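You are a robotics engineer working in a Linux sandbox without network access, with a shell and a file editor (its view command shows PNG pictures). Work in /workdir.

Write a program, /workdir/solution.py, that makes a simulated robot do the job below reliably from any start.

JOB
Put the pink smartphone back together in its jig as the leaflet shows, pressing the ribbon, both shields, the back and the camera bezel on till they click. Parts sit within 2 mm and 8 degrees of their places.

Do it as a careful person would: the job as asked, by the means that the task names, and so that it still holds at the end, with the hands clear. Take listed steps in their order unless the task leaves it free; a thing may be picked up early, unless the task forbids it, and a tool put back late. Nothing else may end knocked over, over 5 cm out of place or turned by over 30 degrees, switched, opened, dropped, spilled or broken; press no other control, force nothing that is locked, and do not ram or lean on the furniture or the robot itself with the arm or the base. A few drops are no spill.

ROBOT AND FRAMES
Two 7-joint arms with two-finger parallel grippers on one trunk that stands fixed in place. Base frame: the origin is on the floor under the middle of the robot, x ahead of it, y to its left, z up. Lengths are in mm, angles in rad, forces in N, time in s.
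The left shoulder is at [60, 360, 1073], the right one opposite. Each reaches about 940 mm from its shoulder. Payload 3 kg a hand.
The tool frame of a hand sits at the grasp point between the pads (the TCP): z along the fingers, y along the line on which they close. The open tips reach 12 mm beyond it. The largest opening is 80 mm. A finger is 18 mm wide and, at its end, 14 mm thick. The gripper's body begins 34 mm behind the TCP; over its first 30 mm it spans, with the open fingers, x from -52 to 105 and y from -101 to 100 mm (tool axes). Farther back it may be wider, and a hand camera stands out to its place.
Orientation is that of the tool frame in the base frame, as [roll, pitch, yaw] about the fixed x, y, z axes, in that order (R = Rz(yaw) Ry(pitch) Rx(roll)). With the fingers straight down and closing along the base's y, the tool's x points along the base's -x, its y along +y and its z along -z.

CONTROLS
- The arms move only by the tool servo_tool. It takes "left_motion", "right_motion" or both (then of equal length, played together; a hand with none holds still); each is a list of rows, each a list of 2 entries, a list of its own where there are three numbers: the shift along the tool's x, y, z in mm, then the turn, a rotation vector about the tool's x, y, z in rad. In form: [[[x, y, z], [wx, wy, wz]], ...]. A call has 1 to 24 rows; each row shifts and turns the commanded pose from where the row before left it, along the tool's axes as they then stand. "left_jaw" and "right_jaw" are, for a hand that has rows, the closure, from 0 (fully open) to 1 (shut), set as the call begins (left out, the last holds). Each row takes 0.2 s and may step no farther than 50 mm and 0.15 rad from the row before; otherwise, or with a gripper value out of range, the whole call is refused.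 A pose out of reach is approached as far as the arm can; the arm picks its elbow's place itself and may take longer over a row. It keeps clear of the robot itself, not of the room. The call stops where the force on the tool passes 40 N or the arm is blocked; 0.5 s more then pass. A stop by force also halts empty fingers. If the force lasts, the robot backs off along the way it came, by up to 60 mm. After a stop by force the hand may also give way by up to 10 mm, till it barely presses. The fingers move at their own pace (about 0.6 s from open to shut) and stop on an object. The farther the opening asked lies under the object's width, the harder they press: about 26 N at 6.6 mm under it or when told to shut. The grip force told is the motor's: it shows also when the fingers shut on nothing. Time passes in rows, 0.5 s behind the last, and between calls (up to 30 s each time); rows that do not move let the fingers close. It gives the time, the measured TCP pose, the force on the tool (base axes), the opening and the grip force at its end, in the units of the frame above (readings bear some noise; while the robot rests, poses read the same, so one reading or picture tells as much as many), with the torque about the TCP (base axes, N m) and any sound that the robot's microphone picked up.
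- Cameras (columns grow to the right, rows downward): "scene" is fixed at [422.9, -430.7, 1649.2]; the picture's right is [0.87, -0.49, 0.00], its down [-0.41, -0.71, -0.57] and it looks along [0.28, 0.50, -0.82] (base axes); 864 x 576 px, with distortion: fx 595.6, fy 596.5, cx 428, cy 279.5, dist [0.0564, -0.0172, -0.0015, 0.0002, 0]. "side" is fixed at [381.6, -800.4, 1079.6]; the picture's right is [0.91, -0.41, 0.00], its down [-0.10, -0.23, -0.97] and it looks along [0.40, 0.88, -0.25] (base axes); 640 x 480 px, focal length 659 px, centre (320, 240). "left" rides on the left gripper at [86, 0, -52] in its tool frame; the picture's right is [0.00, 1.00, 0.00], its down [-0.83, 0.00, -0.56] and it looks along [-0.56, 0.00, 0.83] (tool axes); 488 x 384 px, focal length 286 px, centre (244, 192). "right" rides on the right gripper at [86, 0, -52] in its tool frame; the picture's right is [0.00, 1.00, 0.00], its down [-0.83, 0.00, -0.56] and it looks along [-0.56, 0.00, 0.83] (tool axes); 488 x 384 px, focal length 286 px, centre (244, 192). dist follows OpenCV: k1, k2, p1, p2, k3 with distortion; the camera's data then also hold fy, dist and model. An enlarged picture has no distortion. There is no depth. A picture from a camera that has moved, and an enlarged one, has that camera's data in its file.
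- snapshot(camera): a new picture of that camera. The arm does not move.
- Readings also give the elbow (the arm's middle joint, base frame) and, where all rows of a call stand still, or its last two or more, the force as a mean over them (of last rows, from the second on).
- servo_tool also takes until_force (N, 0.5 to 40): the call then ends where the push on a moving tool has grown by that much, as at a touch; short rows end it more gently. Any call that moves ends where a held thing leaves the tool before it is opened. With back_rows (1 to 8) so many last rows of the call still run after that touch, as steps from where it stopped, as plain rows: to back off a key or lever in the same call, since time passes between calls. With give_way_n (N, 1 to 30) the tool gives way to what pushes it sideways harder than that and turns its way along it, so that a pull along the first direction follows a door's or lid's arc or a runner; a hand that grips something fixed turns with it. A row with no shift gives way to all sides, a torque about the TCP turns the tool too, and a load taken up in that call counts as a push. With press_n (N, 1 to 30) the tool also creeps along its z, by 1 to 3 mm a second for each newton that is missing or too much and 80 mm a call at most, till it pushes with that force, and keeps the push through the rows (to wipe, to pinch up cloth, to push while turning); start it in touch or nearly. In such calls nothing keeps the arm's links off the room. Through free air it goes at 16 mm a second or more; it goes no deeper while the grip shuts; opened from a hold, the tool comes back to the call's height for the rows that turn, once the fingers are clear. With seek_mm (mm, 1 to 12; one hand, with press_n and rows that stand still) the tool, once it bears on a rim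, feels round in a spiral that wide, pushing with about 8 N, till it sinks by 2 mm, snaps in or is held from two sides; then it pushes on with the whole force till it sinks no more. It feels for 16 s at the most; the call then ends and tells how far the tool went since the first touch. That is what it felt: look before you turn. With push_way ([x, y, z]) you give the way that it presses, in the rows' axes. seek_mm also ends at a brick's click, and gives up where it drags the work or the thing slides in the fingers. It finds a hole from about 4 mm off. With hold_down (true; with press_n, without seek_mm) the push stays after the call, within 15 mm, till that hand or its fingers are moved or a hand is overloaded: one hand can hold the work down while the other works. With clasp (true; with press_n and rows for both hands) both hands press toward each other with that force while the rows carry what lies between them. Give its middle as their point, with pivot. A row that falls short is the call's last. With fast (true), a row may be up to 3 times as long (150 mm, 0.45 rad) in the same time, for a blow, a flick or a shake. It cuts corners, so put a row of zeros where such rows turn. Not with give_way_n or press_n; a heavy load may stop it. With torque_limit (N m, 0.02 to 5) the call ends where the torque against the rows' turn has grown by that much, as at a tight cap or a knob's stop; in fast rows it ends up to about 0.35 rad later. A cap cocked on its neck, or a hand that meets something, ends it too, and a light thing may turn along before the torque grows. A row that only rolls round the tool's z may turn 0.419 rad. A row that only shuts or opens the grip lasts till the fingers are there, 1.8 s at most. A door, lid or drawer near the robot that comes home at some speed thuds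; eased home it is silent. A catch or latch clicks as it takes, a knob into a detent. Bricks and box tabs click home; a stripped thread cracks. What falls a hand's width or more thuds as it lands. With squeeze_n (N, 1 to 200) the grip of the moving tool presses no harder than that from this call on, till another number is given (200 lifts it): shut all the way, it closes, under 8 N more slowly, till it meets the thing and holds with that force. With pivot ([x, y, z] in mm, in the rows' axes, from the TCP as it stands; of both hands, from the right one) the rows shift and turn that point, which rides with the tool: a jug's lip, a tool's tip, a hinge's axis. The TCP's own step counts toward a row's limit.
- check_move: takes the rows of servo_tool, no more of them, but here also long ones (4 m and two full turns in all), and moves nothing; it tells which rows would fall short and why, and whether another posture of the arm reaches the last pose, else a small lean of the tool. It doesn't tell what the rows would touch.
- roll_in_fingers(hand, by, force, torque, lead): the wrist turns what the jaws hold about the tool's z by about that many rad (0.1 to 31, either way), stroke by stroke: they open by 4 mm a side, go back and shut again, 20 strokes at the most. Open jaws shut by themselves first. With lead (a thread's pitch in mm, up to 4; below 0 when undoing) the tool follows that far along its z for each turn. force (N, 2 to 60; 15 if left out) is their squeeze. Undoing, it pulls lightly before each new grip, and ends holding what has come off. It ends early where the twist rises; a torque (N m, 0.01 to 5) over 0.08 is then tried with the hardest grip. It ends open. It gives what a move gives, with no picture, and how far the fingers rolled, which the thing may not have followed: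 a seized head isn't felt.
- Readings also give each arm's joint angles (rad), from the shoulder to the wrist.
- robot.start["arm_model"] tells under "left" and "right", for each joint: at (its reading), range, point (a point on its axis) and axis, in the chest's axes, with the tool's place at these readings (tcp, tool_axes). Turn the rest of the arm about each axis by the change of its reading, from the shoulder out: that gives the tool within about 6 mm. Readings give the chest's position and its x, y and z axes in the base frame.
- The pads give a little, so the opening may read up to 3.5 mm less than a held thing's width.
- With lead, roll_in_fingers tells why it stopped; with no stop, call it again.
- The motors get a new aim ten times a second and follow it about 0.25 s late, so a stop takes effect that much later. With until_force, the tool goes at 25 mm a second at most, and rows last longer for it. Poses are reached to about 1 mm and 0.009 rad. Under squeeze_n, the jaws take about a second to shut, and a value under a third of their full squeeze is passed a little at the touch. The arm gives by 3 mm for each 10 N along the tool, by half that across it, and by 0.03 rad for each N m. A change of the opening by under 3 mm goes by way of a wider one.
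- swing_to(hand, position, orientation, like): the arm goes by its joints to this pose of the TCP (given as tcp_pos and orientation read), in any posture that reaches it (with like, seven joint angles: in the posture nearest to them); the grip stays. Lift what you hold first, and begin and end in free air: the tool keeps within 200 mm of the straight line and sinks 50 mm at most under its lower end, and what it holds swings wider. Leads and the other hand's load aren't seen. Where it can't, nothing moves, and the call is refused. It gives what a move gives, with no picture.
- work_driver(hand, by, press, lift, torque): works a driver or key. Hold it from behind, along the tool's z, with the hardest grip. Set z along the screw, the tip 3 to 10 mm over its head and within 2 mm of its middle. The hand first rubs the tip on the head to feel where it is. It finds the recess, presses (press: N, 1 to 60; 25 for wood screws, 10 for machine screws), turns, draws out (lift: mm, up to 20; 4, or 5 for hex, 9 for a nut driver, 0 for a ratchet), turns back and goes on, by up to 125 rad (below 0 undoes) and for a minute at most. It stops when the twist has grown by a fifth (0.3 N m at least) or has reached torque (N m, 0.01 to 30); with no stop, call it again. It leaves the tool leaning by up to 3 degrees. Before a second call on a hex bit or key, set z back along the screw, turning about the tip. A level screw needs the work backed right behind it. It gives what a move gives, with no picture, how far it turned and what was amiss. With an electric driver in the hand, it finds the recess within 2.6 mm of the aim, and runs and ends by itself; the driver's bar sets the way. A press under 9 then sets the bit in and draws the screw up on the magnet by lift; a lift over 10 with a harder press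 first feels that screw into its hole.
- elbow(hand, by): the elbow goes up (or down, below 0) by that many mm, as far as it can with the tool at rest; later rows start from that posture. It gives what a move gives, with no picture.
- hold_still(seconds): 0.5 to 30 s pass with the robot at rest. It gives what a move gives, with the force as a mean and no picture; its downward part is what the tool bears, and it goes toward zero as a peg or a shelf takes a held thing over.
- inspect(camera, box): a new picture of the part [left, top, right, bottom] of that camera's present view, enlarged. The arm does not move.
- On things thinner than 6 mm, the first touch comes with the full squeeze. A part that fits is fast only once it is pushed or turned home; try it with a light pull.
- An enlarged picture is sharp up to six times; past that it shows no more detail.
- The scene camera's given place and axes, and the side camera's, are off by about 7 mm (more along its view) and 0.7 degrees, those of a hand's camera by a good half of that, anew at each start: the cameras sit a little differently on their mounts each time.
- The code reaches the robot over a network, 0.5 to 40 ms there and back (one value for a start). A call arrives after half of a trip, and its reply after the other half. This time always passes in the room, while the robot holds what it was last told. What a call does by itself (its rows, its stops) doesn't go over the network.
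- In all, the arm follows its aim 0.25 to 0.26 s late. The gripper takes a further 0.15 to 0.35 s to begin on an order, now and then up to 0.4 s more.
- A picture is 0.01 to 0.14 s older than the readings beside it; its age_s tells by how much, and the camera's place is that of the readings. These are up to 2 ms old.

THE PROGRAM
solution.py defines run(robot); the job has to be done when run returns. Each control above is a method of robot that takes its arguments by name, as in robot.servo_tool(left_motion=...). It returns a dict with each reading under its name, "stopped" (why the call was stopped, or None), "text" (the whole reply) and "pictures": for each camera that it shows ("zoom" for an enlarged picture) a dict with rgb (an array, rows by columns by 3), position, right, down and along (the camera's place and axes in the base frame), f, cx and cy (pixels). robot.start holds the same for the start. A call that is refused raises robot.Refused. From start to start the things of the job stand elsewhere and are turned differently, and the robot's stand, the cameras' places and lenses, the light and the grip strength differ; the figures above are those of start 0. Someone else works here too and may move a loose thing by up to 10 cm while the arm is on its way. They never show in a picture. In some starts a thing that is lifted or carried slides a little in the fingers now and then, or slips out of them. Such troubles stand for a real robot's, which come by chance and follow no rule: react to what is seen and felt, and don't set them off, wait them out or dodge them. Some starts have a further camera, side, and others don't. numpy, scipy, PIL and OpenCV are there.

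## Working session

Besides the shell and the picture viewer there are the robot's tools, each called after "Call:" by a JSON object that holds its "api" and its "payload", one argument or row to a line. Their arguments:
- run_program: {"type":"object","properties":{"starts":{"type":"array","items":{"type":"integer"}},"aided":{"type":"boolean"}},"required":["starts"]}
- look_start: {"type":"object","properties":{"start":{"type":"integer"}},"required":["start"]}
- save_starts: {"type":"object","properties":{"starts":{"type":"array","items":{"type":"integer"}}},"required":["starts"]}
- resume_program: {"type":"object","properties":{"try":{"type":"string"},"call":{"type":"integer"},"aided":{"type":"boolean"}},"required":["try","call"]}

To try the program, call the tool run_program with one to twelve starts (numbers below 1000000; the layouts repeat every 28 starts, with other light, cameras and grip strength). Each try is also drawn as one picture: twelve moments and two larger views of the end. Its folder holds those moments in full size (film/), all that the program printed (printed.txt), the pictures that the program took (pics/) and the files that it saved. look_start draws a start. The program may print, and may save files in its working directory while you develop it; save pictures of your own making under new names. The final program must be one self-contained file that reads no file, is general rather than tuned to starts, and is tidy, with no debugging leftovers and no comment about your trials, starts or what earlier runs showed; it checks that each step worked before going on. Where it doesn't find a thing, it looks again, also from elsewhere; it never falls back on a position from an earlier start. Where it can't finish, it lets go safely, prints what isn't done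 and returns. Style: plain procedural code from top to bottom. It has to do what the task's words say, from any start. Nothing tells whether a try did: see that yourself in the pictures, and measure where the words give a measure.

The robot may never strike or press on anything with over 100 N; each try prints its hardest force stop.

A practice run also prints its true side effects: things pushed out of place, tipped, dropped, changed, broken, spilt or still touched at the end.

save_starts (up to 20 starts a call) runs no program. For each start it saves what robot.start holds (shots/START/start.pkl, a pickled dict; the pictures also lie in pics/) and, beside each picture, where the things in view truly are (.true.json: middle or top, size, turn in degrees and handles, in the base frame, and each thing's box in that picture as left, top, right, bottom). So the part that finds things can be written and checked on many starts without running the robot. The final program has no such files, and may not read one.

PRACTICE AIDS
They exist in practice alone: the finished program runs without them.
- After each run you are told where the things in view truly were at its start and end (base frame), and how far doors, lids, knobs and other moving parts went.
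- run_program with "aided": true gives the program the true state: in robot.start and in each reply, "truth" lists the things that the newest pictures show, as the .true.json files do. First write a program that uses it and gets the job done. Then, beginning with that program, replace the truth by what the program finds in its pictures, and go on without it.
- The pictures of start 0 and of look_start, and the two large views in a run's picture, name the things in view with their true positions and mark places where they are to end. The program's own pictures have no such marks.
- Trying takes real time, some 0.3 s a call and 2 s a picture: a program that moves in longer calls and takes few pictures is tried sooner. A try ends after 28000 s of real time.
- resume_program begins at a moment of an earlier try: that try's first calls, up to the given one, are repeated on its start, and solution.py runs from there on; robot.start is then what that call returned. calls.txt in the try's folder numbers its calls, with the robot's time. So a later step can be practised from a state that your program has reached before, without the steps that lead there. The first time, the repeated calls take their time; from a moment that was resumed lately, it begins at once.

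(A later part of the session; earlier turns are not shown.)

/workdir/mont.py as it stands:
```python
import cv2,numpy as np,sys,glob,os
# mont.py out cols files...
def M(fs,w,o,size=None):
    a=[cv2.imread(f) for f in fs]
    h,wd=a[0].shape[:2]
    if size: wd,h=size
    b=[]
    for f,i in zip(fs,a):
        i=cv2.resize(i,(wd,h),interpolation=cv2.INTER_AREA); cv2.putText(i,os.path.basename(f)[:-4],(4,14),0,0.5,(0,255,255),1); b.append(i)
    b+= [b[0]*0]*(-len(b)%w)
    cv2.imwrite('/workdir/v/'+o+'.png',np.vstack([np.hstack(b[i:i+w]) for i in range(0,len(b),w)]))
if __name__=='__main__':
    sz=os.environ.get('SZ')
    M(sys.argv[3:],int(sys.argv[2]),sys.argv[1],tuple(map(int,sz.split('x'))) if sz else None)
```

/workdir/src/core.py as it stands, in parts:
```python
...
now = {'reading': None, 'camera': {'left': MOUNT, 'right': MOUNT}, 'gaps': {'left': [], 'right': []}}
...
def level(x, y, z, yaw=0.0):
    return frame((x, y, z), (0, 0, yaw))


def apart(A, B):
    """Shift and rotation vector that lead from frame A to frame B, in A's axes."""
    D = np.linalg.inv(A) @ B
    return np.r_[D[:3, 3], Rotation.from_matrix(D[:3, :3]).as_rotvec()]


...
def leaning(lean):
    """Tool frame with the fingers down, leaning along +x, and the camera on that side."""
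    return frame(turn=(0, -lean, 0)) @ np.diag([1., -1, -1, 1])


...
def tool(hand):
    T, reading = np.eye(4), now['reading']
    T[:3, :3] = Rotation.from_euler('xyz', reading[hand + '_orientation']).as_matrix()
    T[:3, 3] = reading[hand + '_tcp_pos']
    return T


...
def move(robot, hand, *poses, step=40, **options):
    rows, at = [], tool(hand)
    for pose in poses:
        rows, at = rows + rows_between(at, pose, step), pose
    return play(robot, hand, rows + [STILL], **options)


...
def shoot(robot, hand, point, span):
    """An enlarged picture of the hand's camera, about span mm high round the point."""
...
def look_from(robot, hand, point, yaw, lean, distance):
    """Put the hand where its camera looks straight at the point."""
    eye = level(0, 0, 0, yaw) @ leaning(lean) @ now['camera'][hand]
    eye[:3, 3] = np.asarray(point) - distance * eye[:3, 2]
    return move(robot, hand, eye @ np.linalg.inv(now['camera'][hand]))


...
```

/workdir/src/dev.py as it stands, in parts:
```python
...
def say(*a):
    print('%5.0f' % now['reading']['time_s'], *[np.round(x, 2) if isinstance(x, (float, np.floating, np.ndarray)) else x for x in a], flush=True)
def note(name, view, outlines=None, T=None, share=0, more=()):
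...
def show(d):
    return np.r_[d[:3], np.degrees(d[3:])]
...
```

```bash
cd /workdir && cat > src/e13.py <<'EOF'
def run(robot):
    now['reading'] = robot.start
    for h, s in (('right', -1), ('left', 1)):
        P = level(480, s * 340, 1000) @ leaning(.3)
        try:
            now['reading'] = r = robot.swing_to(hand=h, position=P[:3, 3].tolist(), orientation=Rotation.from_matrix(P[:3, :3]).as_euler('xyz').tolist(), like=[0, -.3, 0, 2.6, 0, .5, -3.14])
            say(h, r['stopped'], show(apart(P, tool(h))).round(), r[h + '_joint angles'])
        except robot.Refused as x: print('refused', x)
    out = []; tr = {t['name']: t for t in robot.start['truth']}
    for h, y in (('left', 30), ('left', 295), ('right', -250)):
        if h == 'right': move(robot, 'left', level(480, 340, 1000) @ leaning(.3))
        P = np.array([735, y, 753.]); 
        r = look_from(robot, h, P, 0, .6, 330); say(h, tool(h)[:3, 3], r[h + '_joint angles'])
        for d, span in (((0, 0), 500), ((72, 95), 175), ((72, -95), 175), ((-72, 95), 175), ((-72, -95), 175))[:1 if y == 30 else 5] + ((((20, 0), 300),) if y == 30 else ()):
            v = shoot(robot, h, P + (*d, 0), span); note('s%d' % y, v)
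        tr.update({t['name']: t for t in robot.snapshot(camera=h)['truth']})
    pickle.dump(tr, open('truth.pkl', 'wb'))
EOF
cat src/core.py src/dev.py src/e13.py > solution.py
```

```text
(no output)
```

Call:
{"api": "run_program", "payload": {
  "starts": [5,7,9,12,14,18,20,22,25,26,27,6],
  "aided": true
}}

```text
start 5: the program ran to its end; ended at 19 s after 21 calls; force stops 0; side effects: none; picture: runs/029_start5/film.png
truly, at the start (base frame, mm): blue logic board middle [777.0, 418.0, 754.0], turned -91.0 degrees; green socket board middle [776.0, 354.0, 754.0], turned -91.0 degrees; loudspeaker module middle [775.0, 300.0, 755.0], turned -91.0 degrees; large silver camera middle [715.0, 425.0, 756.0], turned -91.0 degrees; gold wide camera middle [714.0, 367.0, 756.0], turned -91.0 degrees; small black camera middle [713.0, 309.0, 755.0], turned -91.0 degrees; red earpiece middle [659.0, 426.0, 755.0], turned -91.0 degrees; coin motor middle [658.0, 368.0, 755.0], turned -91.0 degrees; silver flat battery middle [817.0, -98.0, 755.0], turned -98.0 degrees; orange ribbon strip middle [793.0, -171.0, 753.0], turned -98.0 degrees; steel upper shield middle [724.0, -84.0, 755.0], turned -98.0 degrees; black lower shield middle [674.0, -142.0, 755.0], turned -98.0 degrees; pink back shell middle [747.0, -249.0, 756.0], turned -98.0 degrees; camera bezel middle [657.0, 310.0, 754.0], turned -91.0 degrees; white sorting board middle [714.0, 367.0, 746.0], turned -91.0 degrees
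truly, at the end (base frame, mm): blue logic board middle [777.0, 418.0, 754.0], turned -91.0 degrees; green socket board middle [776.0, 354.0, 754.0], turned -91.0 degrees; loudspeaker module middle [775.0, 300.0, 755.0], turned -91.0 degrees; large silver camera middle [715.0, 425.0, 756.0], turned -91.0 degrees; gold wide camera middle [714.0, 367.0, 756.0], turned -91.0 degrees; small black camera middle [713.0, 309.0, 755.0], turned -91.0 degrees; red earpiece middle [659.0, 426.0, 755.0], turned -91.0 degrees; coin motor middle [658.0, 368.0, 755.0], turned -91.0 degrees; silver flat battery middle [817.0, -98.0, 755.0], turned -98.0 degrees; orange ribbon strip middle [793.0, -171.0, 753.0], turned -98.0 degrees; steel upper shield middle [724.0, -84.0, 755.0], turned -98.0 degrees; black lower shield middle [674.0, -142.0, 755.0], turned -98.0 degrees; pink back shell middle [747.0, -249.0, 756.0], turned -98.0 degrees; camera bezel middle [657.0, 310.0, 754.0], turned -91.0 degrees; teal sorting board middle [749.0, -167.0, 748.0], turned -98.0 degrees; white sorting board middle [714.0, 367.0, 746.0], turned -91.0 degrees
    4 right None [ 0.  0. -0. -0. -0.  0.] [0.161, -0.403, -0.127, 2.789, -0.141, 0.456, -2.988]
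    9 left None [-0. -0.  0. -0. -0.  0.] [0.162, -0.401, -0.131, 2.787, -0.133, 0.457, -2.998]
   12 left [692.2  25.9 988.2] [0.37, 0.422, 0.129, 1.866, -0.817, 0.436, -1.99]
   14 left [690.8 300.7 994. ] [-0.15, 0.206, 0.188, 2.25, -0.55, 0.103, -2.583]
   18 right [ 691.6 -249.7  990.9] [0.225, 0.222, -0.098, 2.224, -0.489, 0.119, -2.539]

start 7: the program ran to its end; ended at 19 s after 21 calls; force stops 0; side effects: none; picture: runs/029_start7/film.png
truly, at the start (base frame, mm): blue logic board middle [761.0, 476.0, 754.0], turned -76.0 degrees; green socket board middle [777.0, 414.0, 754.0], turned -76.0 degrees; loudspeaker module middle [791.0, 361.0, 755.0], turned -76.0 degrees; large silver camera middle [700.0, 466.0, 756.0], turned -76.0 degrees; gold wide camera middle [714.0, 410.0, 756.0], turned -76.0 degrees; silver flat battery middle [828.0, -169.0, 755.0], turned -120.0 degrees; orange ribbon strip middle [778.0, -228.0, 753.0], turned -120.0 degrees; steel upper shield middle [746.0, -123.0, 755.0], turned -120.0 degrees; black lower shield middle [678.0, -157.0, 755.0], turned -120.0 degrees; pink back shell middle [706.0, -284.0, 756.0], turned -120.0 degrees; camera bezel middle [674.0, 340.0, 754.0], turned -76.0 degrees; teal sorting board middle [739.0, -208.0, 748.0], turned -120.0 degrees; pink phone chassis middle [765.0, 80.0, 757.0], turned -90.0 degrees; aluminium phone jig middle [765.0, 80.0, 749.0], turned -90.0 degrees
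truly, at the end (base frame, mm): blue logic board middle [761.0, 476.0, 754.0], turned -76.0 degrees; green socket board middle [777.0, 414.0, 754.0], turned -76.0 degrees; loudspeaker module middle [791.0, 361.0, 755.0], turned -76.0 degrees; large silver camera middle [700.0, 466.0, 756.0], turned -76.0 degrees; gold wide camera middle [714.0, 410.0, 756.0], turned -76.0 degrees; small black camera middle [729.0, 354.0, 755.0], turned -76.0 degrees; red earpiece middle [646.0, 452.0, 755.0], turned -76.0 degrees; coin motor middle [660.0, 396.0, 755.0], turned -76.0 degrees; silver flat battery middle [828.0, -169.0, 755.0], turned -120.0 degrees; orange ribbon strip middle [778.0, -228.0, 753.0], turned -120.0 degrees; steel upper shield middle [746.0, -123.0, 755.0], turned -120.0 degrees; black lower shield middle [678.0, -157.0, 755.0], turned -120.0 degrees; pink back shell middle [706.0, -284.0, 756.0], turned -120.0 degrees; camera bezel middle [674.0, 340.0, 754.0], turned -76.0 degrees; teal sorting board middle [739.0, -208.0, 748.0], turned -120.0 degrees; white sorting board middle [714.0, 410.0, 746.0], turned -76.0 degrees
    5 right None [-0. -0. -0.  0. -0.  0.] [0.15, -0.401, -0.115, 2.786, -0.122, 0.461, -3.002]
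    9 left None [ 0. -0.  0.  0. -0. -0.] [0.152, -0.4, -0.119, 2.787, -0.133, 0.456, -2.991]
   12 left [690.   29.1 991.9] [0.353, 0.408, 0.143, 1.88, -0.819, 0.435, -2.0]
   14 left [692.3 294.8 991.3] [-0.141, 0.216, 0.187, 2.239, -0.588, 0.106, -2.543]
   18 right [ 691.6 -250.1  992.6] [0.206, 0.218, -0.082, 2.222, -0.517, 0.122, -2.513]

start 9: the program ran to its end; ended at 19 s after 21 calls; force stops 0; side effects: none; picture: runs/029_start9/film.png
truly, at the start (base frame, mm): blue logic board middle [853.0, 457.0, 754.0], turned -78.0 degrees; green socket board middle [867.0, 394.0, 754.0], turned -78.0 degrees; loudspeaker module middle [879.0, 341.0, 755.0], turned -78.0 degrees; large silver camera middle [791.0, 449.0, 756.0], turned -78.0 degrees; gold wide camera middle [804.0, 392.0, 756.0], turned -78.0 degrees; silver flat battery middle [796.0, -147.0, 755.0], turned -77.0 degrees; orange ribbon strip middle [800.0, -224.0, 753.0], turned -77.0 degrees; steel upper shield middle [704.0, -168.0, 755.0], turned -77.0 degrees; black lower shield middle [678.0, -240.0, 755.0], turned -77.0 degrees; pink back shell middle [786.0, -313.0, 756.0], turned -77.0 degrees; camera bezel middle [762.0, 324.0, 754.0], turned -78.0 degrees; teal sorting board middle [757.0, -236.0, 748.0], turned -77.0 degrees; pink phone chassis middle [765.0, 80.0, 757.0], turned -90.0 degrees; aluminium phone jig middle [765.0, 80.0, 749.0], turned -90.0 degrees
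truly, at the end (base frame, mm): blue logic board middle [853.0, 457.0, 754.0], turned -78.0 degrees; green socket board middle [867.0, 394.0, 754.0], turned -78.0 degrees; loudspeaker module middle [879.0, 341.0, 755.0], turned -78.0 degrees; large silver camera middle [791.0, 449.0, 756.0], turned -78.0 degrees; gold wide camera middle [804.0, 392.0, 756.0], turned -78.0 degrees; small black camera middle [816.0, 336.0, 755.0], turned -78.0 degrees; red earpiece middle [737.0, 437.0, 755.0], turned -78.0 degrees; coin motor middle [749.0, 380.0, 755.0], turned -78.0 degrees; silver flat battery middle [796.0, -147.0, 755.0], turned -77.0 degrees; orange ribbon strip middle [800.0, -224.0, 753.0], turned -77.0 degrees; steel upper shield middle [704.0, -168.0, 755.0], turned -77.0 degrees; black lower shield middle [678.0, -240.0, 755.0], turned -77.0 degrees; pink back shell middle [786.0, -313.0, 756.0], turned -77.0 degrees; camera bezel middle [762.0, 324.0, 754.0], turned -78.0 degrees; teal sorting board middle [757.0, -236.0, 748.0], turned -77.0 degrees; pink phone chassis middle [765.0, 80.0, 757.0], turned -90.0 degrees
    5 right None [ 0.  0.  0.  0. -0.  0.] [0.161, -0.403, -0.129, 2.787, -0.124, 0.457, -3.0]
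   10 left None [-0.  0. -0.  0. -0.  0.] [0.147, -0.403, -0.11, 2.789, -0.126, 0.457, -3.0]
   12 left [693.   29.3 991.5] [0.346, 0.415, 0.15, 1.868, -0.824, 0.436, -1.993]
   15 left [691.7 297.  992.1] [-0.162, 0.215, 0.204, 2.243, -0.569, 0.105, -2.567]
   19 right [ 692.  -247.7  990. ] [0.23, 0.225, -0.103, 2.222, -0.506, 0.115, -2.517]

start 12: the program ran to its end; ended at 20 s after 21 calls; force stops 0; side effects: none; picture: runs/029_start12/film.png
truly, at the start (base frame, mm): blue logic board middle [802.0, 467.0, 754.0], turned -53.0 degrees; green socket board middle [841.0, 416.0, 754.0], turned -53.0 degrees; loudspeaker module middle [873.0, 373.0, 755.0], turned -53.0 degrees; large silver camera middle [749.0, 434.0, 756.0], turned -53.0 degrees; gold wide camera middle [784.0, 388.0, 756.0], turned -53.0 degrees; red earpiece middle [704.0, 401.0, 755.0], turned -53.0 degrees; coin motor middle [739.0, 354.0, 755.0], turned -53.0 degrees; silver flat battery middle [865.0, -132.0, 755.0], turned -93.0 degrees; orange ribbon strip middle [848.0, -207.0, 753.0], turned -93.0 degrees; steel upper shield middle [771.0, -128.0, 755.0], turned -93.0 degrees; black lower shield middle [726.0, -190.0, 755.0], turned -93.0 degrees; pink back shell middle [810.0, -290.0, 756.0], turned -93.0 degrees; camera bezel middle [774.0, 308.0, 754.0], turned -53.0 degrees; white sorting board middle [784.0, 388.0, 746.0], turned -53.0 degrees; pink phone chassis middle [765.0, 80.0, 757.0], turned -90.0 degrees; aluminium phone jig middle [765.0, 80.0, 749.0], turned -90.0 degrees
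truly, at the end (base frame, mm): blue logic board middle [802.0, 467.0, 754.0], turned -53.0 degrees; green socket board middle [841.0, 416.0, 754.0], turned -53.0 degrees; loudspeaker module middle [873.0, 373.0, 755.0], turned -53.0 degrees; large silver camera middle [749.0, 434.0, 756.0], turned -53.0 degrees; gold wide camera middle [784.0, 388.0, 756.0], turned -53.0 degrees; small black camera middle [819.0, 342.0, 755.0], turned -53.0 degrees; red earpiece middle [704.0, 401.0, 755.0], turned -53.0 degrees; coin motor middle [739.0, 354.0, 755.0], turned -53.0 degrees; silver flat battery middle [865.0, -132.0, 755.0], turned -93.0 degrees; orange ribbon strip middle [848.0, -207.0, 753.0], turned -93.0 degrees; steel upper shield middle [771.0, -128.0, 755.0], turned -93.0 degrees; black lower shield middle [726.0, -190.0, 755.0], turned -93.0 degrees; pink back shell middle [810.0, -290.0, 756.0], turned -93.0 degrees; camera bezel middle [774.0, 308.0, 754.0], turned -53.0 degrees; teal sorting board middle [803.0, -207.0, 748.0], turned -93.0 degrees; white sorting board middle [784.0, 388.0, 746.0], turned -53.0 degrees
    6 right None [ 0. -0.  0.  0.  0.  0.] [0.161, -0.401, -0.127, 2.789, -0.134, 0.454, -2.995]
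   10 left None [-0.  0. -0.  0. -0.  0.] [0.145, -0.403, -0.11, 2.787, -0.127, 0.461, -2.997]
   13 left [693.3  30.5 995.3] [0.349, 0.407, 0.141, 1.874, -0.803, 0.429, -2.012]
   16 left [688.5 294.1 990. ] [-0.127, 0.209, 0.169, 2.253, -0.613, 0.091, -2.522]
   20 right [ 691.5 -248.4  990. ] [0.222, 0.223, -0.096, 2.218, -0.536, 0.124, -2.494]

start 14: the program ran to its end; ended at 20 s after 21 calls; force stops 0; side effects: none; picture: runs/029_start14/film.png
truly, at the start (base frame, mm): blue logic board middle [885.0, 458.0, 754.0], turned -88.0 degrees; green socket board middle [887.0, 394.0, 754.0], turned -88.0 degrees; loudspeaker module middle [889.0, 340.0, 755.0], turned -88.0 degrees; large silver camera middle [823.0, 462.0, 756.0], turned -88.0 degrees; gold wide camera middle [825.0, 404.0, 756.0], turned -88.0 degrees; silver flat battery middle [745.0, -8.0, 755.0], turned -80.0 degrees; orange ribbon strip middle [744.0, -85.0, 753.0], turned -80.0 degrees; steel upper shield middle [652.0, -24.0, 755.0], turned -80.0 degrees; black lower shield middle [621.0, -94.0, 755.0], turned -80.0 degrees; pink back shell middle [724.0, -174.0, 756.0], turned -80.0 degrees; camera bezel middle [770.0, 344.0, 754.0], turned -88.0 degrees; teal sorting board middle [701.0, -95.0, 748.0], turned -80.0 degrees
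truly, at the end (base frame, mm): blue logic board middle [885.0, 458.0, 754.0], turned -88.0 degrees; green socket board middle [887.0, 394.0, 754.0], turned -88.0 degrees; loudspeaker module middle [889.0, 340.0, 755.0], turned -88.0 degrees; large silver camera middle [823.0, 462.0, 756.0], turned -88.0 degrees; gold wide camera middle [825.0, 404.0, 756.0], turned -88.0 degrees; small black camera middle [826.0, 346.0, 755.0], turned -88.0 degrees; red earpiece middle [767.0, 460.0, 755.0], turned -88.0 degrees; coin motor middle [769.0, 402.0, 755.0], turned -88.0 degrees; silver flat battery middle [745.0, -8.0, 755.0], turned -80.0 degrees; orange ribbon strip middle [744.0, -85.0, 753.0], turned -80.0 degrees; steel upper shield middle [652.0, -24.0, 755.0], turned -80.0 degrees; black lower shield middle [621.0, -94.0, 755.0], turned -80.0 degrees; pink back shell middle [724.0, -174.0, 756.0], turned -80.0 degrees; camera bezel middle [770.0, 344.0, 754.0], turned -88.0 degrees; teal sorting board middle [701.0, -95.0, 748.0], turned -80.0 degrees; pink phone chassis middle [765.0, 130.0, 757.0], turned -90.0 degrees
    6 right None [-0.  0.  1. -0.  0.  0.] [0.147, -0.401, -0.112, 2.791, -0.127, 0.45, -2.997]
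   11 left None [-0. -0.  0.  0.  0.  0.] [0.166, -0.403, -0.134, 2.791, -0.147, 0.456, -2.99]
   13 left [692.7  29.9 990.8] [0.384, 0.414, 0.106, 1.873, -0.81, 0.429, -1.991]
   16 left [690.4 298.1 994. ] [-0.136, 0.204, 0.18, 2.251, -0.538, 0.103, -2.594]
   20 right [ 691.1 -250.5  989.7] [0.206, 0.223, -0.082, 2.224, -0.518, 0.117, -2.513]

start 18: the program ran to its end; ended at 21 s after 21 calls; force stops 0; side effects: none; picture: runs/029_start18/film.png
truly, at the start (base frame, mm): blue logic board middle [793.0, 270.0, 754.0], turned -73.0 degrees; green socket board middle [812.0, 209.0, 754.0], turned -73.0 degrees; loudspeaker module middle [827.0, 157.0, 755.0], turned -73.0 degrees; large silver camera middle [732.0, 258.0, 756.0], turned -73.0 degrees; gold wide camera middle [749.0, 202.0, 756.0], turned -73.0 degrees; small black camera middle [765.0, 147.0, 755.0], turned -73.0 degrees; red earpiece middle [679.0, 242.0, 755.0], turned -73.0 degrees; coin motor middle [695.0, 186.0, 755.0], turned -73.0 degrees; silver flat battery middle [801.0, -262.0, 755.0], turned -60.0 degrees; orange ribbon strip middle [826.0, -335.0, 753.0], turned -60.0 degrees; steel upper shield middle [719.0, -309.0, 755.0], turned -60.0 degrees; black lower shield middle [715.0, -385.0, 755.0], turned -60.0 degrees; pink back shell middle [839.0, -425.0, 756.0], turned -60.0 degrees; camera bezel middle [712.0, 131.0, 754.0], turned -73.0 degrees; white sorting board middle [749.0, 202.0, 746.0], turned -73.0 degrees; teal sorting board middle [789.0, -358.0, 748.0], turned -60.0 degrees
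truly, at the end (base frame, mm): blue logic board middle [793.0, 270.0, 754.0], turned -73.0 degrees; green socket board middle [812.0, 209.0, 754.0], turned -73.0 degrees; loudspeaker module middle [827.0, 157.0, 755.0], turned -73.0 degrees; large silver camera middle [732.0, 258.0, 756.0], turned -73.0 degrees; gold wide camera middle [749.0, 202.0, 756.0], turned -73.0 degrees; small black camera middle [765.0, 147.0, 755.0], turned -73.0 degrees; red earpiece middle [679.0, 242.0, 755.0], turned -73.0 degrees; coin motor middle [695.0, 186.0, 755.0], turned -73.0 degrees; silver flat battery middle [801.0, -262.0, 755.0], turned -60.0 degrees; orange ribbon strip middle [826.0, -335.0, 753.0], turned -60.0 degrees; steel upper shield middle [719.0, -309.0, 755.0], turned -60.0 degrees; black lower shield middle [715.0, -385.0, 755.0], turned -60.0 degrees; pink back shell middle [839.0, -425.0, 756.0], turned -60.0 degrees; camera bezel middle [712.0, 131.0, 754.0], turned -73.0 degrees; teal sorting board middle [789.0, -358.0, 748.0], turned -60.0 degrees; pink phone chassis middle [815.0, -20.0, 757.0], turned -90.0 degrees
    5 right None [-0. -0. -0. -0. -0. -0.] [0.138, -0.401, -0.101, 2.787, -0.122, 0.457, -3.002]
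   10 left None [ 0. -0. -0. -0. -0.  0.] [0.141, -0.401, -0.108, 2.789, -0.11, 0.454, -3.014]
   13 left [691.1  30.7 992.9] [0.339, 0.408, 0.157, 1.874, -0.838, 0.442, -1.979]
   16 left [694.4 294.6 987.6] [-0.164, 0.23, 0.208, 2.229, -0.606, 0.106, -2.534]
   21 right [ 688.9 -249.   992.8] [0.195, 0.213, -0.07, 2.231, -0.517, 0.12, -2.515]

start 20: the program ran to its end; ended at 19 s after 21 calls; force stops 0; side effects: none; picture: runs/029_start20/film.png
truly, at the start (base frame, mm): blue logic board middle [817.0, 482.0, 754.0], turned -80.0 degrees; green socket board middle [828.0, 419.0, 754.0], turned -80.0 degrees; loudspeaker module middle [837.0, 366.0, 755.0], turned -80.0 degrees; large silver camera middle [755.0, 477.0, 756.0], turned -80.0 degrees; gold wide camera middle [765.0, 420.0, 756.0], turned -80.0 degrees; silver flat battery middle [786.0, -94.0, 755.0], turned -100.0 degrees; orange ribbon strip middle [759.0, -166.0, 753.0], turned -100.0 degrees; steel upper shield middle [693.0, -77.0, 755.0], turned -100.0 degrees; black lower shield middle [641.0, -133.0, 755.0], turned -100.0 degrees; pink back shell middle [711.0, -243.0, 756.0], turned -100.0 degrees; camera bezel middle [720.0, 353.0, 754.0], turned -80.0 degrees; teal sorting board middle [715.0, -161.0, 748.0], turned -100.0 degrees
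truly, at the end (base frame, mm): blue logic board middle [817.0, 482.0, 754.0], turned -80.0 degrees; green socket board middle [828.0, 419.0, 754.0], turned -80.0 degrees; loudspeaker module middle [837.0, 366.0, 755.0], turned -80.0 degrees; large silver camera middle [755.0, 477.0, 756.0], turned -80.0 degrees; gold wide camera middle [765.0, 420.0, 756.0], turned -80.0 degrees; small black camera middle [775.0, 363.0, 755.0], turned -80.0 degrees; red earpiece middle [700.0, 467.0, 755.0], turned -80.0 degrees; coin motor middle [710.0, 410.0, 755.0], turned -80.0 degrees; silver flat battery middle [786.0, -94.0, 755.0], turned -100.0 degrees; orange ribbon strip middle [759.0, -166.0, 753.0], turned -100.0 degrees; steel upper shield middle [693.0, -77.0, 755.0], turned -100.0 degrees; black lower shield middle [641.0, -133.0, 755.0], turned -100.0 degrees; pink back shell middle [711.0, -243.0, 756.0], turned -100.0 degrees; camera bezel middle [720.0, 353.0, 754.0], turned -80.0 degrees; teal sorting board middle [715.0, -161.0, 748.0], turned -100.0 degrees; white sorting board middle [765.0, 420.0, 746.0], turned -80.0 degrees
    6 right None [ 0. -0.  0. -0. -0.  0.] [0.14, -0.4, -0.103, 2.787, -0.117, 0.456, -3.004]
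    9 left None [-0.  0.  0. -0.  0. -0.] [0.134, -0.401, -0.098, 2.793, -0.11, 0.45, -3.011]
   12 left [690.9  28.7 992.3] [0.332, 0.412, 0.169, 1.871, -0.827, 0.449, -1.995]
   14 left [692.6 295.2 990.4] [-0.162, 0.22, 0.204, 2.238, -0.602, 0.103, -2.538]
   18 right [ 691.1 -249.2  993.8] [0.195, 0.215, -0.07, 2.224, -0.524, 0.124, -2.508]

start 22: the program ran to its end; ended at 20 s after 21 calls; force stops 0; side effects: none; picture: runs/029_start22/film.png
truly, at the start (base frame, mm): blue logic board middle [841.0, 322.0, 754.0], turned -128.0 degrees; green socket board middle [802.0, 272.0, 754.0], turned -128.0 degrees; loudspeaker module middle [769.0, 229.0, 755.0], turned -128.0 degrees; large silver camera middle [796.0, 365.0, 756.0], turned -128.0 degrees; gold wide camera middle [760.0, 319.0, 756.0], turned -128.0 degrees; small black camera middle [725.0, 273.0, 755.0], turned -128.0 degrees; red earpiece middle [752.0, 399.0, 755.0], turned -128.0 degrees; coin motor middle [716.0, 353.0, 755.0], turned -128.0 degrees; silver flat battery middle [852.0, -139.0, 755.0], turned -107.0 degrees; orange ribbon strip middle [817.0, -208.0, 753.0], turned -107.0 degrees; steel upper shield middle [763.0, -111.0, 755.0], turned -107.0 degrees; black lower shield middle [704.0, -160.0, 755.0], turned -107.0 degrees; pink back shell middle [759.0, -278.0, 756.0], turned -107.0 degrees; camera bezel middle [681.0, 308.0, 754.0], turned -128.0 degrees; white sorting board middle [760.0, 319.0, 746.0], turned -128.0 degrees; teal sorting board middle [774.0, -196.0, 748.0], turned -107.0 degrees
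truly, at the end (base frame, mm): blue logic board middle [841.0, 322.0, 754.0], turned -128.0 degrees; green socket board middle [802.0, 272.0, 754.0], turned -128.0 degrees; loudspeaker module middle [769.0, 229.0, 755.0], turned -128.0 degrees; large silver camera middle [796.0, 365.0, 756.0], turned -128.0 degrees; gold wide camera middle [760.0, 319.0, 756.0], turned -128.0 degrees; small black camera middle [725.0, 273.0, 755.0], turned -128.0 degrees; red earpiece middle [752.0, 399.0, 755.0], turned -128.0 degrees; coin motor middle [716.0, 353.0, 755.0], turned -128.0 degrees; silver flat battery middle [852.0, -139.0, 755.0], turned -107.0 degrees; orange ribbon strip middle [817.0, -208.0, 753.0], turned -107.0 degrees; steel upper shield middle [763.0, -111.0, 755.0], turned -107.0 degrees; black lower shield middle [704.0, -160.0, 755.0], turned -107.0 degrees; pink back shell middle [759.0, -278.0, 756.0], turned -107.0 degrees; camera bezel middle [681.0, 308.0, 754.0], turned -128.0 degrees; teal sorting board middle [774.0, -196.0, 748.0], turned -107.0 degrees; white sorting board middle [760.0, 319.0, 746.0], turned -128.0 degrees
    5 right None [-0.  1. -0. -0. -0.  0.] [0.145, -0.403, -0.11, 2.791, -0.124, 0.454, -3.002]
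   10 left None [-0. -0.  0. -0.  0.  0.] [0.148, -0.403, -0.115, 2.791, -0.126, 0.452, -3.004]
   13 left [694.2  30.3 990.5] [0.349, 0.419, 0.145, 1.864, -0.824, 0.443, -1.988]
   15 left [692.  294.7 991.2] [-0.161, 0.216, 0.206, 2.241, -0.574, 0.105, -2.56]
   20 right [ 692.  -250.4  991. ] [0.185, 0.222, -0.059, 2.222, -0.489, 0.124, -2.545]

start 25: the program ran to its end; ended at 19 s after 21 calls; force stops 0; side effects: none; picture: runs/029_start25/film.png
truly, at the start (base frame, mm): blue logic board middle [775.0, 361.0, 754.0], turned -61.0 degrees; green socket board middle [806.0, 305.0, 754.0], turned -61.0 degrees; loudspeaker module middle [833.0, 258.0, 755.0], turned -61.0 degrees; large silver camera middle [718.0, 336.0, 756.0], turned -61.0 degrees; gold wide camera middle [746.0, 285.0, 756.0], turned -61.0 degrees; red earpiece middle [669.0, 308.0, 755.0], turned -61.0 degrees; coin motor middle [698.0, 258.0, 755.0], turned -61.0 degrees; silver flat battery middle [787.0, -213.0, 755.0], turned -62.0 degrees; orange ribbon strip middle [810.0, -287.0, 753.0], turned -62.0 degrees; steel upper shield middle [704.0, -256.0, 755.0], turned -62.0 degrees; black lower shield middle [697.0, -333.0, 755.0], turned -62.0 degrees; pink back shell middle [819.0, -377.0, 756.0], turned -62.0 degrees; camera bezel middle [726.0, 207.0, 754.0], turned -61.0 degrees; white sorting board middle [746.0, 285.0, 746.0], turned -61.0 degrees; teal sorting board middle [772.0, -309.0, 748.0], turned -62.0 degrees; pink phone chassis middle [815.0, -20.0, 757.0], turned -90.0 degrees
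truly, at the end (base frame, mm): blue logic board middle [775.0, 361.0, 754.0], turned -61.0 degrees; green socket board middle [806.0, 305.0, 754.0], turned -61.0 degrees; loudspeaker module middle [833.0, 258.0, 755.0], turned -61.0 degrees; large silver camera middle [718.0, 336.0, 756.0], turned -61.0 degrees; gold wide camera middle [746.0, 285.0, 756.0], turned -61.0 degrees; small black camera middle [775.0, 235.0, 755.0], turned -61.0 degrees; red earpiece middle [669.0, 308.0, 755.0], turned -61.0 degrees; coin motor middle [698.0, 258.0, 755.0], turned -61.0 degrees; silver flat battery middle [787.0, -213.0, 755.0], turned -62.0 degrees; orange ribbon strip middle [810.0, -287.0, 753.0], turned -62.0 degrees; steel upper shield middle [704.0, -256.0, 755.0], turned -62.0 degrees; black lower shield middle [697.0, -333.0, 755.0], turned -62.0 degrees; pink back shell middle [819.0, -377.0, 756.0], turned -62.0 degrees; camera bezel middle [726.0, 207.0, 754.0], turned -61.0 degrees; teal sorting board middle [772.0, -309.0, 748.0], turned -62.0 degrees; pink phone chassis middle [815.0, -20.0, 757.0], turned -90.0 degrees
    5 right None [-0. -0.  0.  0.  0. -0.] [0.148, -0.401, -0.115, 2.791, -0.124, 0.449, -3.005]
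   10 left None [-0. -0.  0. -0. -0.  0.] [0.147, -0.401, -0.112, 2.791, -0.122, 0.452, -3.005]
   13 left [692.8  30.  991.5] [0.344, 0.414, 0.15, 1.871, -0.819, 0.438, -1.991]
   15 left [691.8 295.5 993. ] [-0.154, 0.211, 0.199, 2.241, -0.572, 0.113, -2.56]
   19 right [ 692.3 -250.7  991.5] [0.199, 0.222, -0.073, 2.218, -0.511, 0.129, -2.519]

start 26: the program ran to its end; ended at 20 s after 21 calls; force stops 0; side effects: none; picture: runs/029_start26/film.png
truly, at the start (base frame, mm): blue logic board middle [749.0, 259.0, 754.0], turned -76.0 degrees; green socket board middle [764.0, 197.0, 754.0], turned -76.0 degrees; loudspeaker module middle [777.0, 144.0, 755.0], turned -76.0 degrees; large silver camera middle [687.0, 250.0, 756.0], turned -76.0 degrees; gold wide camera middle [701.0, 194.0, 756.0], turned -76.0 degrees; small black camera middle [715.0, 137.0, 755.0], turned -76.0 degrees; red earpiece middle [633.0, 237.0, 755.0], turned -76.0 degrees; coin motor middle [647.0, 180.0, 755.0], turned -76.0 degrees; silver flat battery middle [842.0, -263.0, 755.0], turned -97.0 degrees; orange ribbon strip middle [818.0, -337.0, 753.0], turned -97.0 degrees; steel upper shield middle [748.0, -252.0, 755.0], turned -97.0 degrees; black lower shield middle [699.0, -310.0, 755.0], turned -97.0 degrees; pink back shell middle [775.0, -416.0, 756.0], turned -97.0 degrees; camera bezel middle [660.0, 124.0, 754.0], turned -76.0 degrees; teal sorting board middle [775.0, -334.0, 748.0], turned -97.0 degrees; white sorting board middle [701.0, 194.0, 746.0], turned -76.0 degrees
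truly, at the end (base frame, mm): blue logic board middle [749.0, 259.0, 754.0], turned -76.0 degrees; green socket board middle [764.0, 197.0, 754.0], turned -76.0 degrees; loudspeaker module middle [777.0, 144.0, 755.0], turned -76.0 degrees; large silver camera middle [687.0, 250.0, 756.0], turned -76.0 degrees; gold wide camera middle [701.0, 194.0, 756.0], turned -76.0 degrees; small black camera middle [715.0, 137.0, 755.0], turned -76.0 degrees; red earpiece middle [633.0, 237.0, 755.0], turned -76.0 degrees; coin motor middle [647.0, 180.0, 755.0], turned -76.0 degrees; silver flat battery middle [842.0, -263.0, 755.0], turned -97.0 degrees; orange ribbon strip middle [818.0, -337.0, 753.0], turned -97.0 degrees; steel upper shield middle [748.0, -252.0, 755.0], turned -97.0 degrees; black lower shield middle [699.0, -310.0, 755.0], turned -97.0 degrees; pink back shell middle [775.0, -416.0, 756.0], turned -97.0 degrees; camera bezel middle [660.0, 124.0, 754.0], turned -76.0 degrees; teal sorting board middle [775.0, -334.0, 748.0], turned -97.0 degrees; pink phone chassis middle [765.0, -70.0, 757.0], turned -90.0 degrees
    5 right None [-0. -0. -0. -0. -0. -0.] [0.136, -0.403, -0.099, 2.791, -0.117, 0.454, -3.005]
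   10 left None [-1. -0. -0. -0. -0. -0.] [0.143, -0.403, -0.11, 2.791, -0.117, 0.456, -3.007]
   13 left [690.4  32.2 993.2] [0.337, 0.403, 0.159, 1.88, -0.833, 0.443, -1.988]
   15 left [695.5 293.6 989.2] [-0.164, 0.23, 0.209, 2.229, -0.602, 0.101, -2.536]
   20 right [ 688.7 -246.7  993.8] [0.182, 0.211, -0.051, 2.225, -0.536, 0.136, -2.492]

start 27: the program ran to its end; ended at 20 s after 21 calls; force stops 0; side effects: none; picture: runs/029_start27/film.png
truly, at the start (base frame, mm): blue logic board middle [770.0, 482.0, 754.0], turned -51.0 degrees; green socket board middle [811.0, 433.0, 754.0], turned -51.0 degrees; loudspeaker module middle [845.0, 391.0, 755.0], turned -51.0 degrees; large silver camera middle [719.0, 448.0, 756.0], turned -51.0 degrees; gold wide camera middle [755.0, 403.0, 756.0], turned -51.0 degrees; red earpiece middle [675.0, 413.0, 755.0], turned -51.0 degrees; silver flat battery middle [774.0, -58.0, 755.0], turned -86.0 degrees; orange ribbon strip middle [765.0, -135.0, 753.0], turned -86.0 degrees; steel upper shield middle [680.0, -64.0, 755.0], turned -86.0 degrees; black lower shield middle [642.0, -131.0, 755.0], turned -86.0 degrees; pink back shell middle [736.0, -221.0, 756.0], turned -86.0 degrees; camera bezel middle [748.0, 323.0, 754.0], turned -51.0 degrees; teal sorting board middle [721.0, -139.0, 748.0], turned -86.0 degrees; white sorting board middle [755.0, 403.0, 746.0], turned -51.0 degrees; pink phone chassis middle [765.0, 80.0, 757.0], turned -90.0 degrees; aluminium phone jig middle [765.0, 80.0, 749.0], turned -90.0 degrees
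truly, at the end (base frame, mm): blue logic board middle [770.0, 482.0, 754.0], turned -51.0 degrees; green socket board middle [811.0, 433.0, 754.0], turned -51.0 degrees; loudspeaker module middle [845.0, 391.0, 755.0], turned -51.0 degrees; large silver camera middle [719.0, 448.0, 756.0], turned -51.0 degrees; gold wide camera middle [755.0, 403.0, 756.0], turned -51.0 degrees; small black camera middle [792.0, 358.0, 755.0], turned -51.0 degrees; red earpiece middle [675.0, 413.0, 755.0], turned -51.0 degrees; coin motor middle [712.0, 368.0, 755.0], turned -51.0 degrees; silver flat battery middle [774.0, -58.0, 755.0], turned -86.0 degrees; orange ribbon strip middle [765.0, -135.0, 753.0], turned -86.0 degrees; steel upper shield middle [680.0, -64.0, 755.0], turned -86.0 degrees; black lower shield middle [642.0, -131.0, 755.0], turned -86.0 degrees; pink back shell middle [736.0, -221.0, 756.0], turned -86.0 degrees; camera bezel middle [748.0, 323.0, 754.0], turned -51.0 degrees; teal sorting board middle [721.0, -139.0, 748.0], turned -86.0 degrees; white sorting board middle [755.0, 403.0, 746.0], turned -51.0 degrees
    6 right None [-0. -0. -0.  0. -0. -0.] [0.148, -0.401, -0.113, 2.789, -0.119, 0.456, -3.009]
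   10 left None [ 0.  0. -0.  0.  0. -0.] [0.138, -0.401, -0.103, 2.789, -0.117, 0.454, -3.005]
   13 left [693.6  32.1 991.1] [0.333, 0.415, 0.159, 1.871, -0.817, 0.442, -2.002]
   16 left [689.7 295.7 991.4] [-0.166, 0.209, 0.206, 2.253, -0.581, 0.091, -2.559]
   20 right [ 690.9 -250.3  992.9] [0.206, 0.216, -0.08, 2.224, -0.522, 0.126, -2.505]

start 6: the program ran to its end; ended at 21 s after 21 calls; force stops 0; side effects: none; picture: runs/029_start6/film.png
truly, at the start (base frame, mm): blue logic board middle [837.0, 245.0, 754.0], turned -82.0 degrees; green socket board middle [845.0, 182.0, 754.0], turned -82.0 degrees; loudspeaker module middle [853.0, 128.0, 755.0], turned -82.0 degrees; large silver camera middle [775.0, 243.0, 756.0], turned -82.0 degrees; gold wide camera middle [782.0, 186.0, 756.0], turned -82.0 degrees; red earpiece middle [719.0, 236.0, 755.0], turned -82.0 degrees; coin motor middle [727.0, 178.0, 755.0], turned -82.0 degrees; silver flat battery middle [817.0, -253.0, 755.0], turned -90.0 degrees; orange ribbon strip middle [803.0, -329.0, 753.0], turned -90.0 degrees; steel upper shield middle [723.0, -253.0, 755.0], turned -90.0 degrees; black lower shield middle [681.0, -317.0, 755.0], turned -90.0 degrees; pink back shell middle [769.0, -413.0, 756.0], turned -90.0 degrees; camera bezel middle [735.0, 121.0, 754.0], turned -82.0 degrees; white sorting board middle [782.0, 186.0, 746.0], turned -82.0 degrees; teal sorting board middle [759.0, -331.0, 748.0], turned -90.0 degrees; pink phone chassis middle [815.0, -20.0, 757.0], turned -90.0 degrees
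truly, at the end (base frame, mm): blue logic board middle [837.0, 245.0, 754.0], turned -82.0 degrees; green socket board middle [845.0, 182.0, 754.0], turned -82.0 degrees; loudspeaker module middle [853.0, 128.0, 755.0], turned -82.0 degrees; large silver camera middle [775.0, 243.0, 756.0], turned -82.0 degrees; gold wide camera middle [782.0, 186.0, 756.0], turned -82.0 degrees; small black camera middle [790.0, 128.0, 755.0], turned -82.0 degrees; red earpiece middle [719.0, 236.0, 755.0], turned -82.0 degrees; coin motor middle [727.0, 178.0, 755.0], turned -82.0 degrees; silver flat battery middle [817.0, -253.0, 755.0], turned -90.0 degrees; orange ribbon strip middle [803.0, -329.0, 753.0], turned -90.0 degrees; steel upper shield middle [723.0, -253.0, 755.0], turned -90.0 degrees; black lower shield middle [681.0, -317.0, 755.0], turned -90.0 degrees; pink back shell middle [769.0, -413.0, 756.0], turned -90.0 degrees; camera bezel middle [735.0, 121.0, 754.0], turned -82.0 degrees; teal sorting board middle [759.0, -331.0, 748.0], turned -90.0 degrees; pink phone chassis middle [815.0, -20.0, 757.0], turned -90.0 degrees
    5 right None [ 0. -0.  0. -0.  0. -0.] [0.138, -0.401, -0.101, 2.791, -0.119, 0.452, -3.005]
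   10 left None [-1.  0.  0.  0.  0. -0.] [0.152, -0.403, -0.117, 2.793, -0.133, 0.452, -2.995]
   14 left [690.   27.9 993.9] [0.358, 0.405, 0.141, 1.878, -0.813, 0.436, -1.998]
   16 left [695.  297.6 987.5] [-0.15, 0.23, 0.19, 2.232, -0.583, 0.099, -2.555]
   21 right [ 690.2 -250.6  990.6] [0.194, 0.218, -0.07, 2.229, -0.511, 0.117, -2.517]
```

```bash
ls /workdir/runs | tail -12
```

```text
029_start12
029_start14
029_start18
029_start20
029_start22
029_start25
029_start26
029_start27
029_start5
029_start6
029_start7
029_start9
```

```bash
cd /workdir && SZ=366x288 python3 mont.py a 4 runs/029_start14/n*.jpg; SZ=366x288 python3 mont.py b 4 runs/029_start*/n003*.jpg
```

```text
(no output)
```

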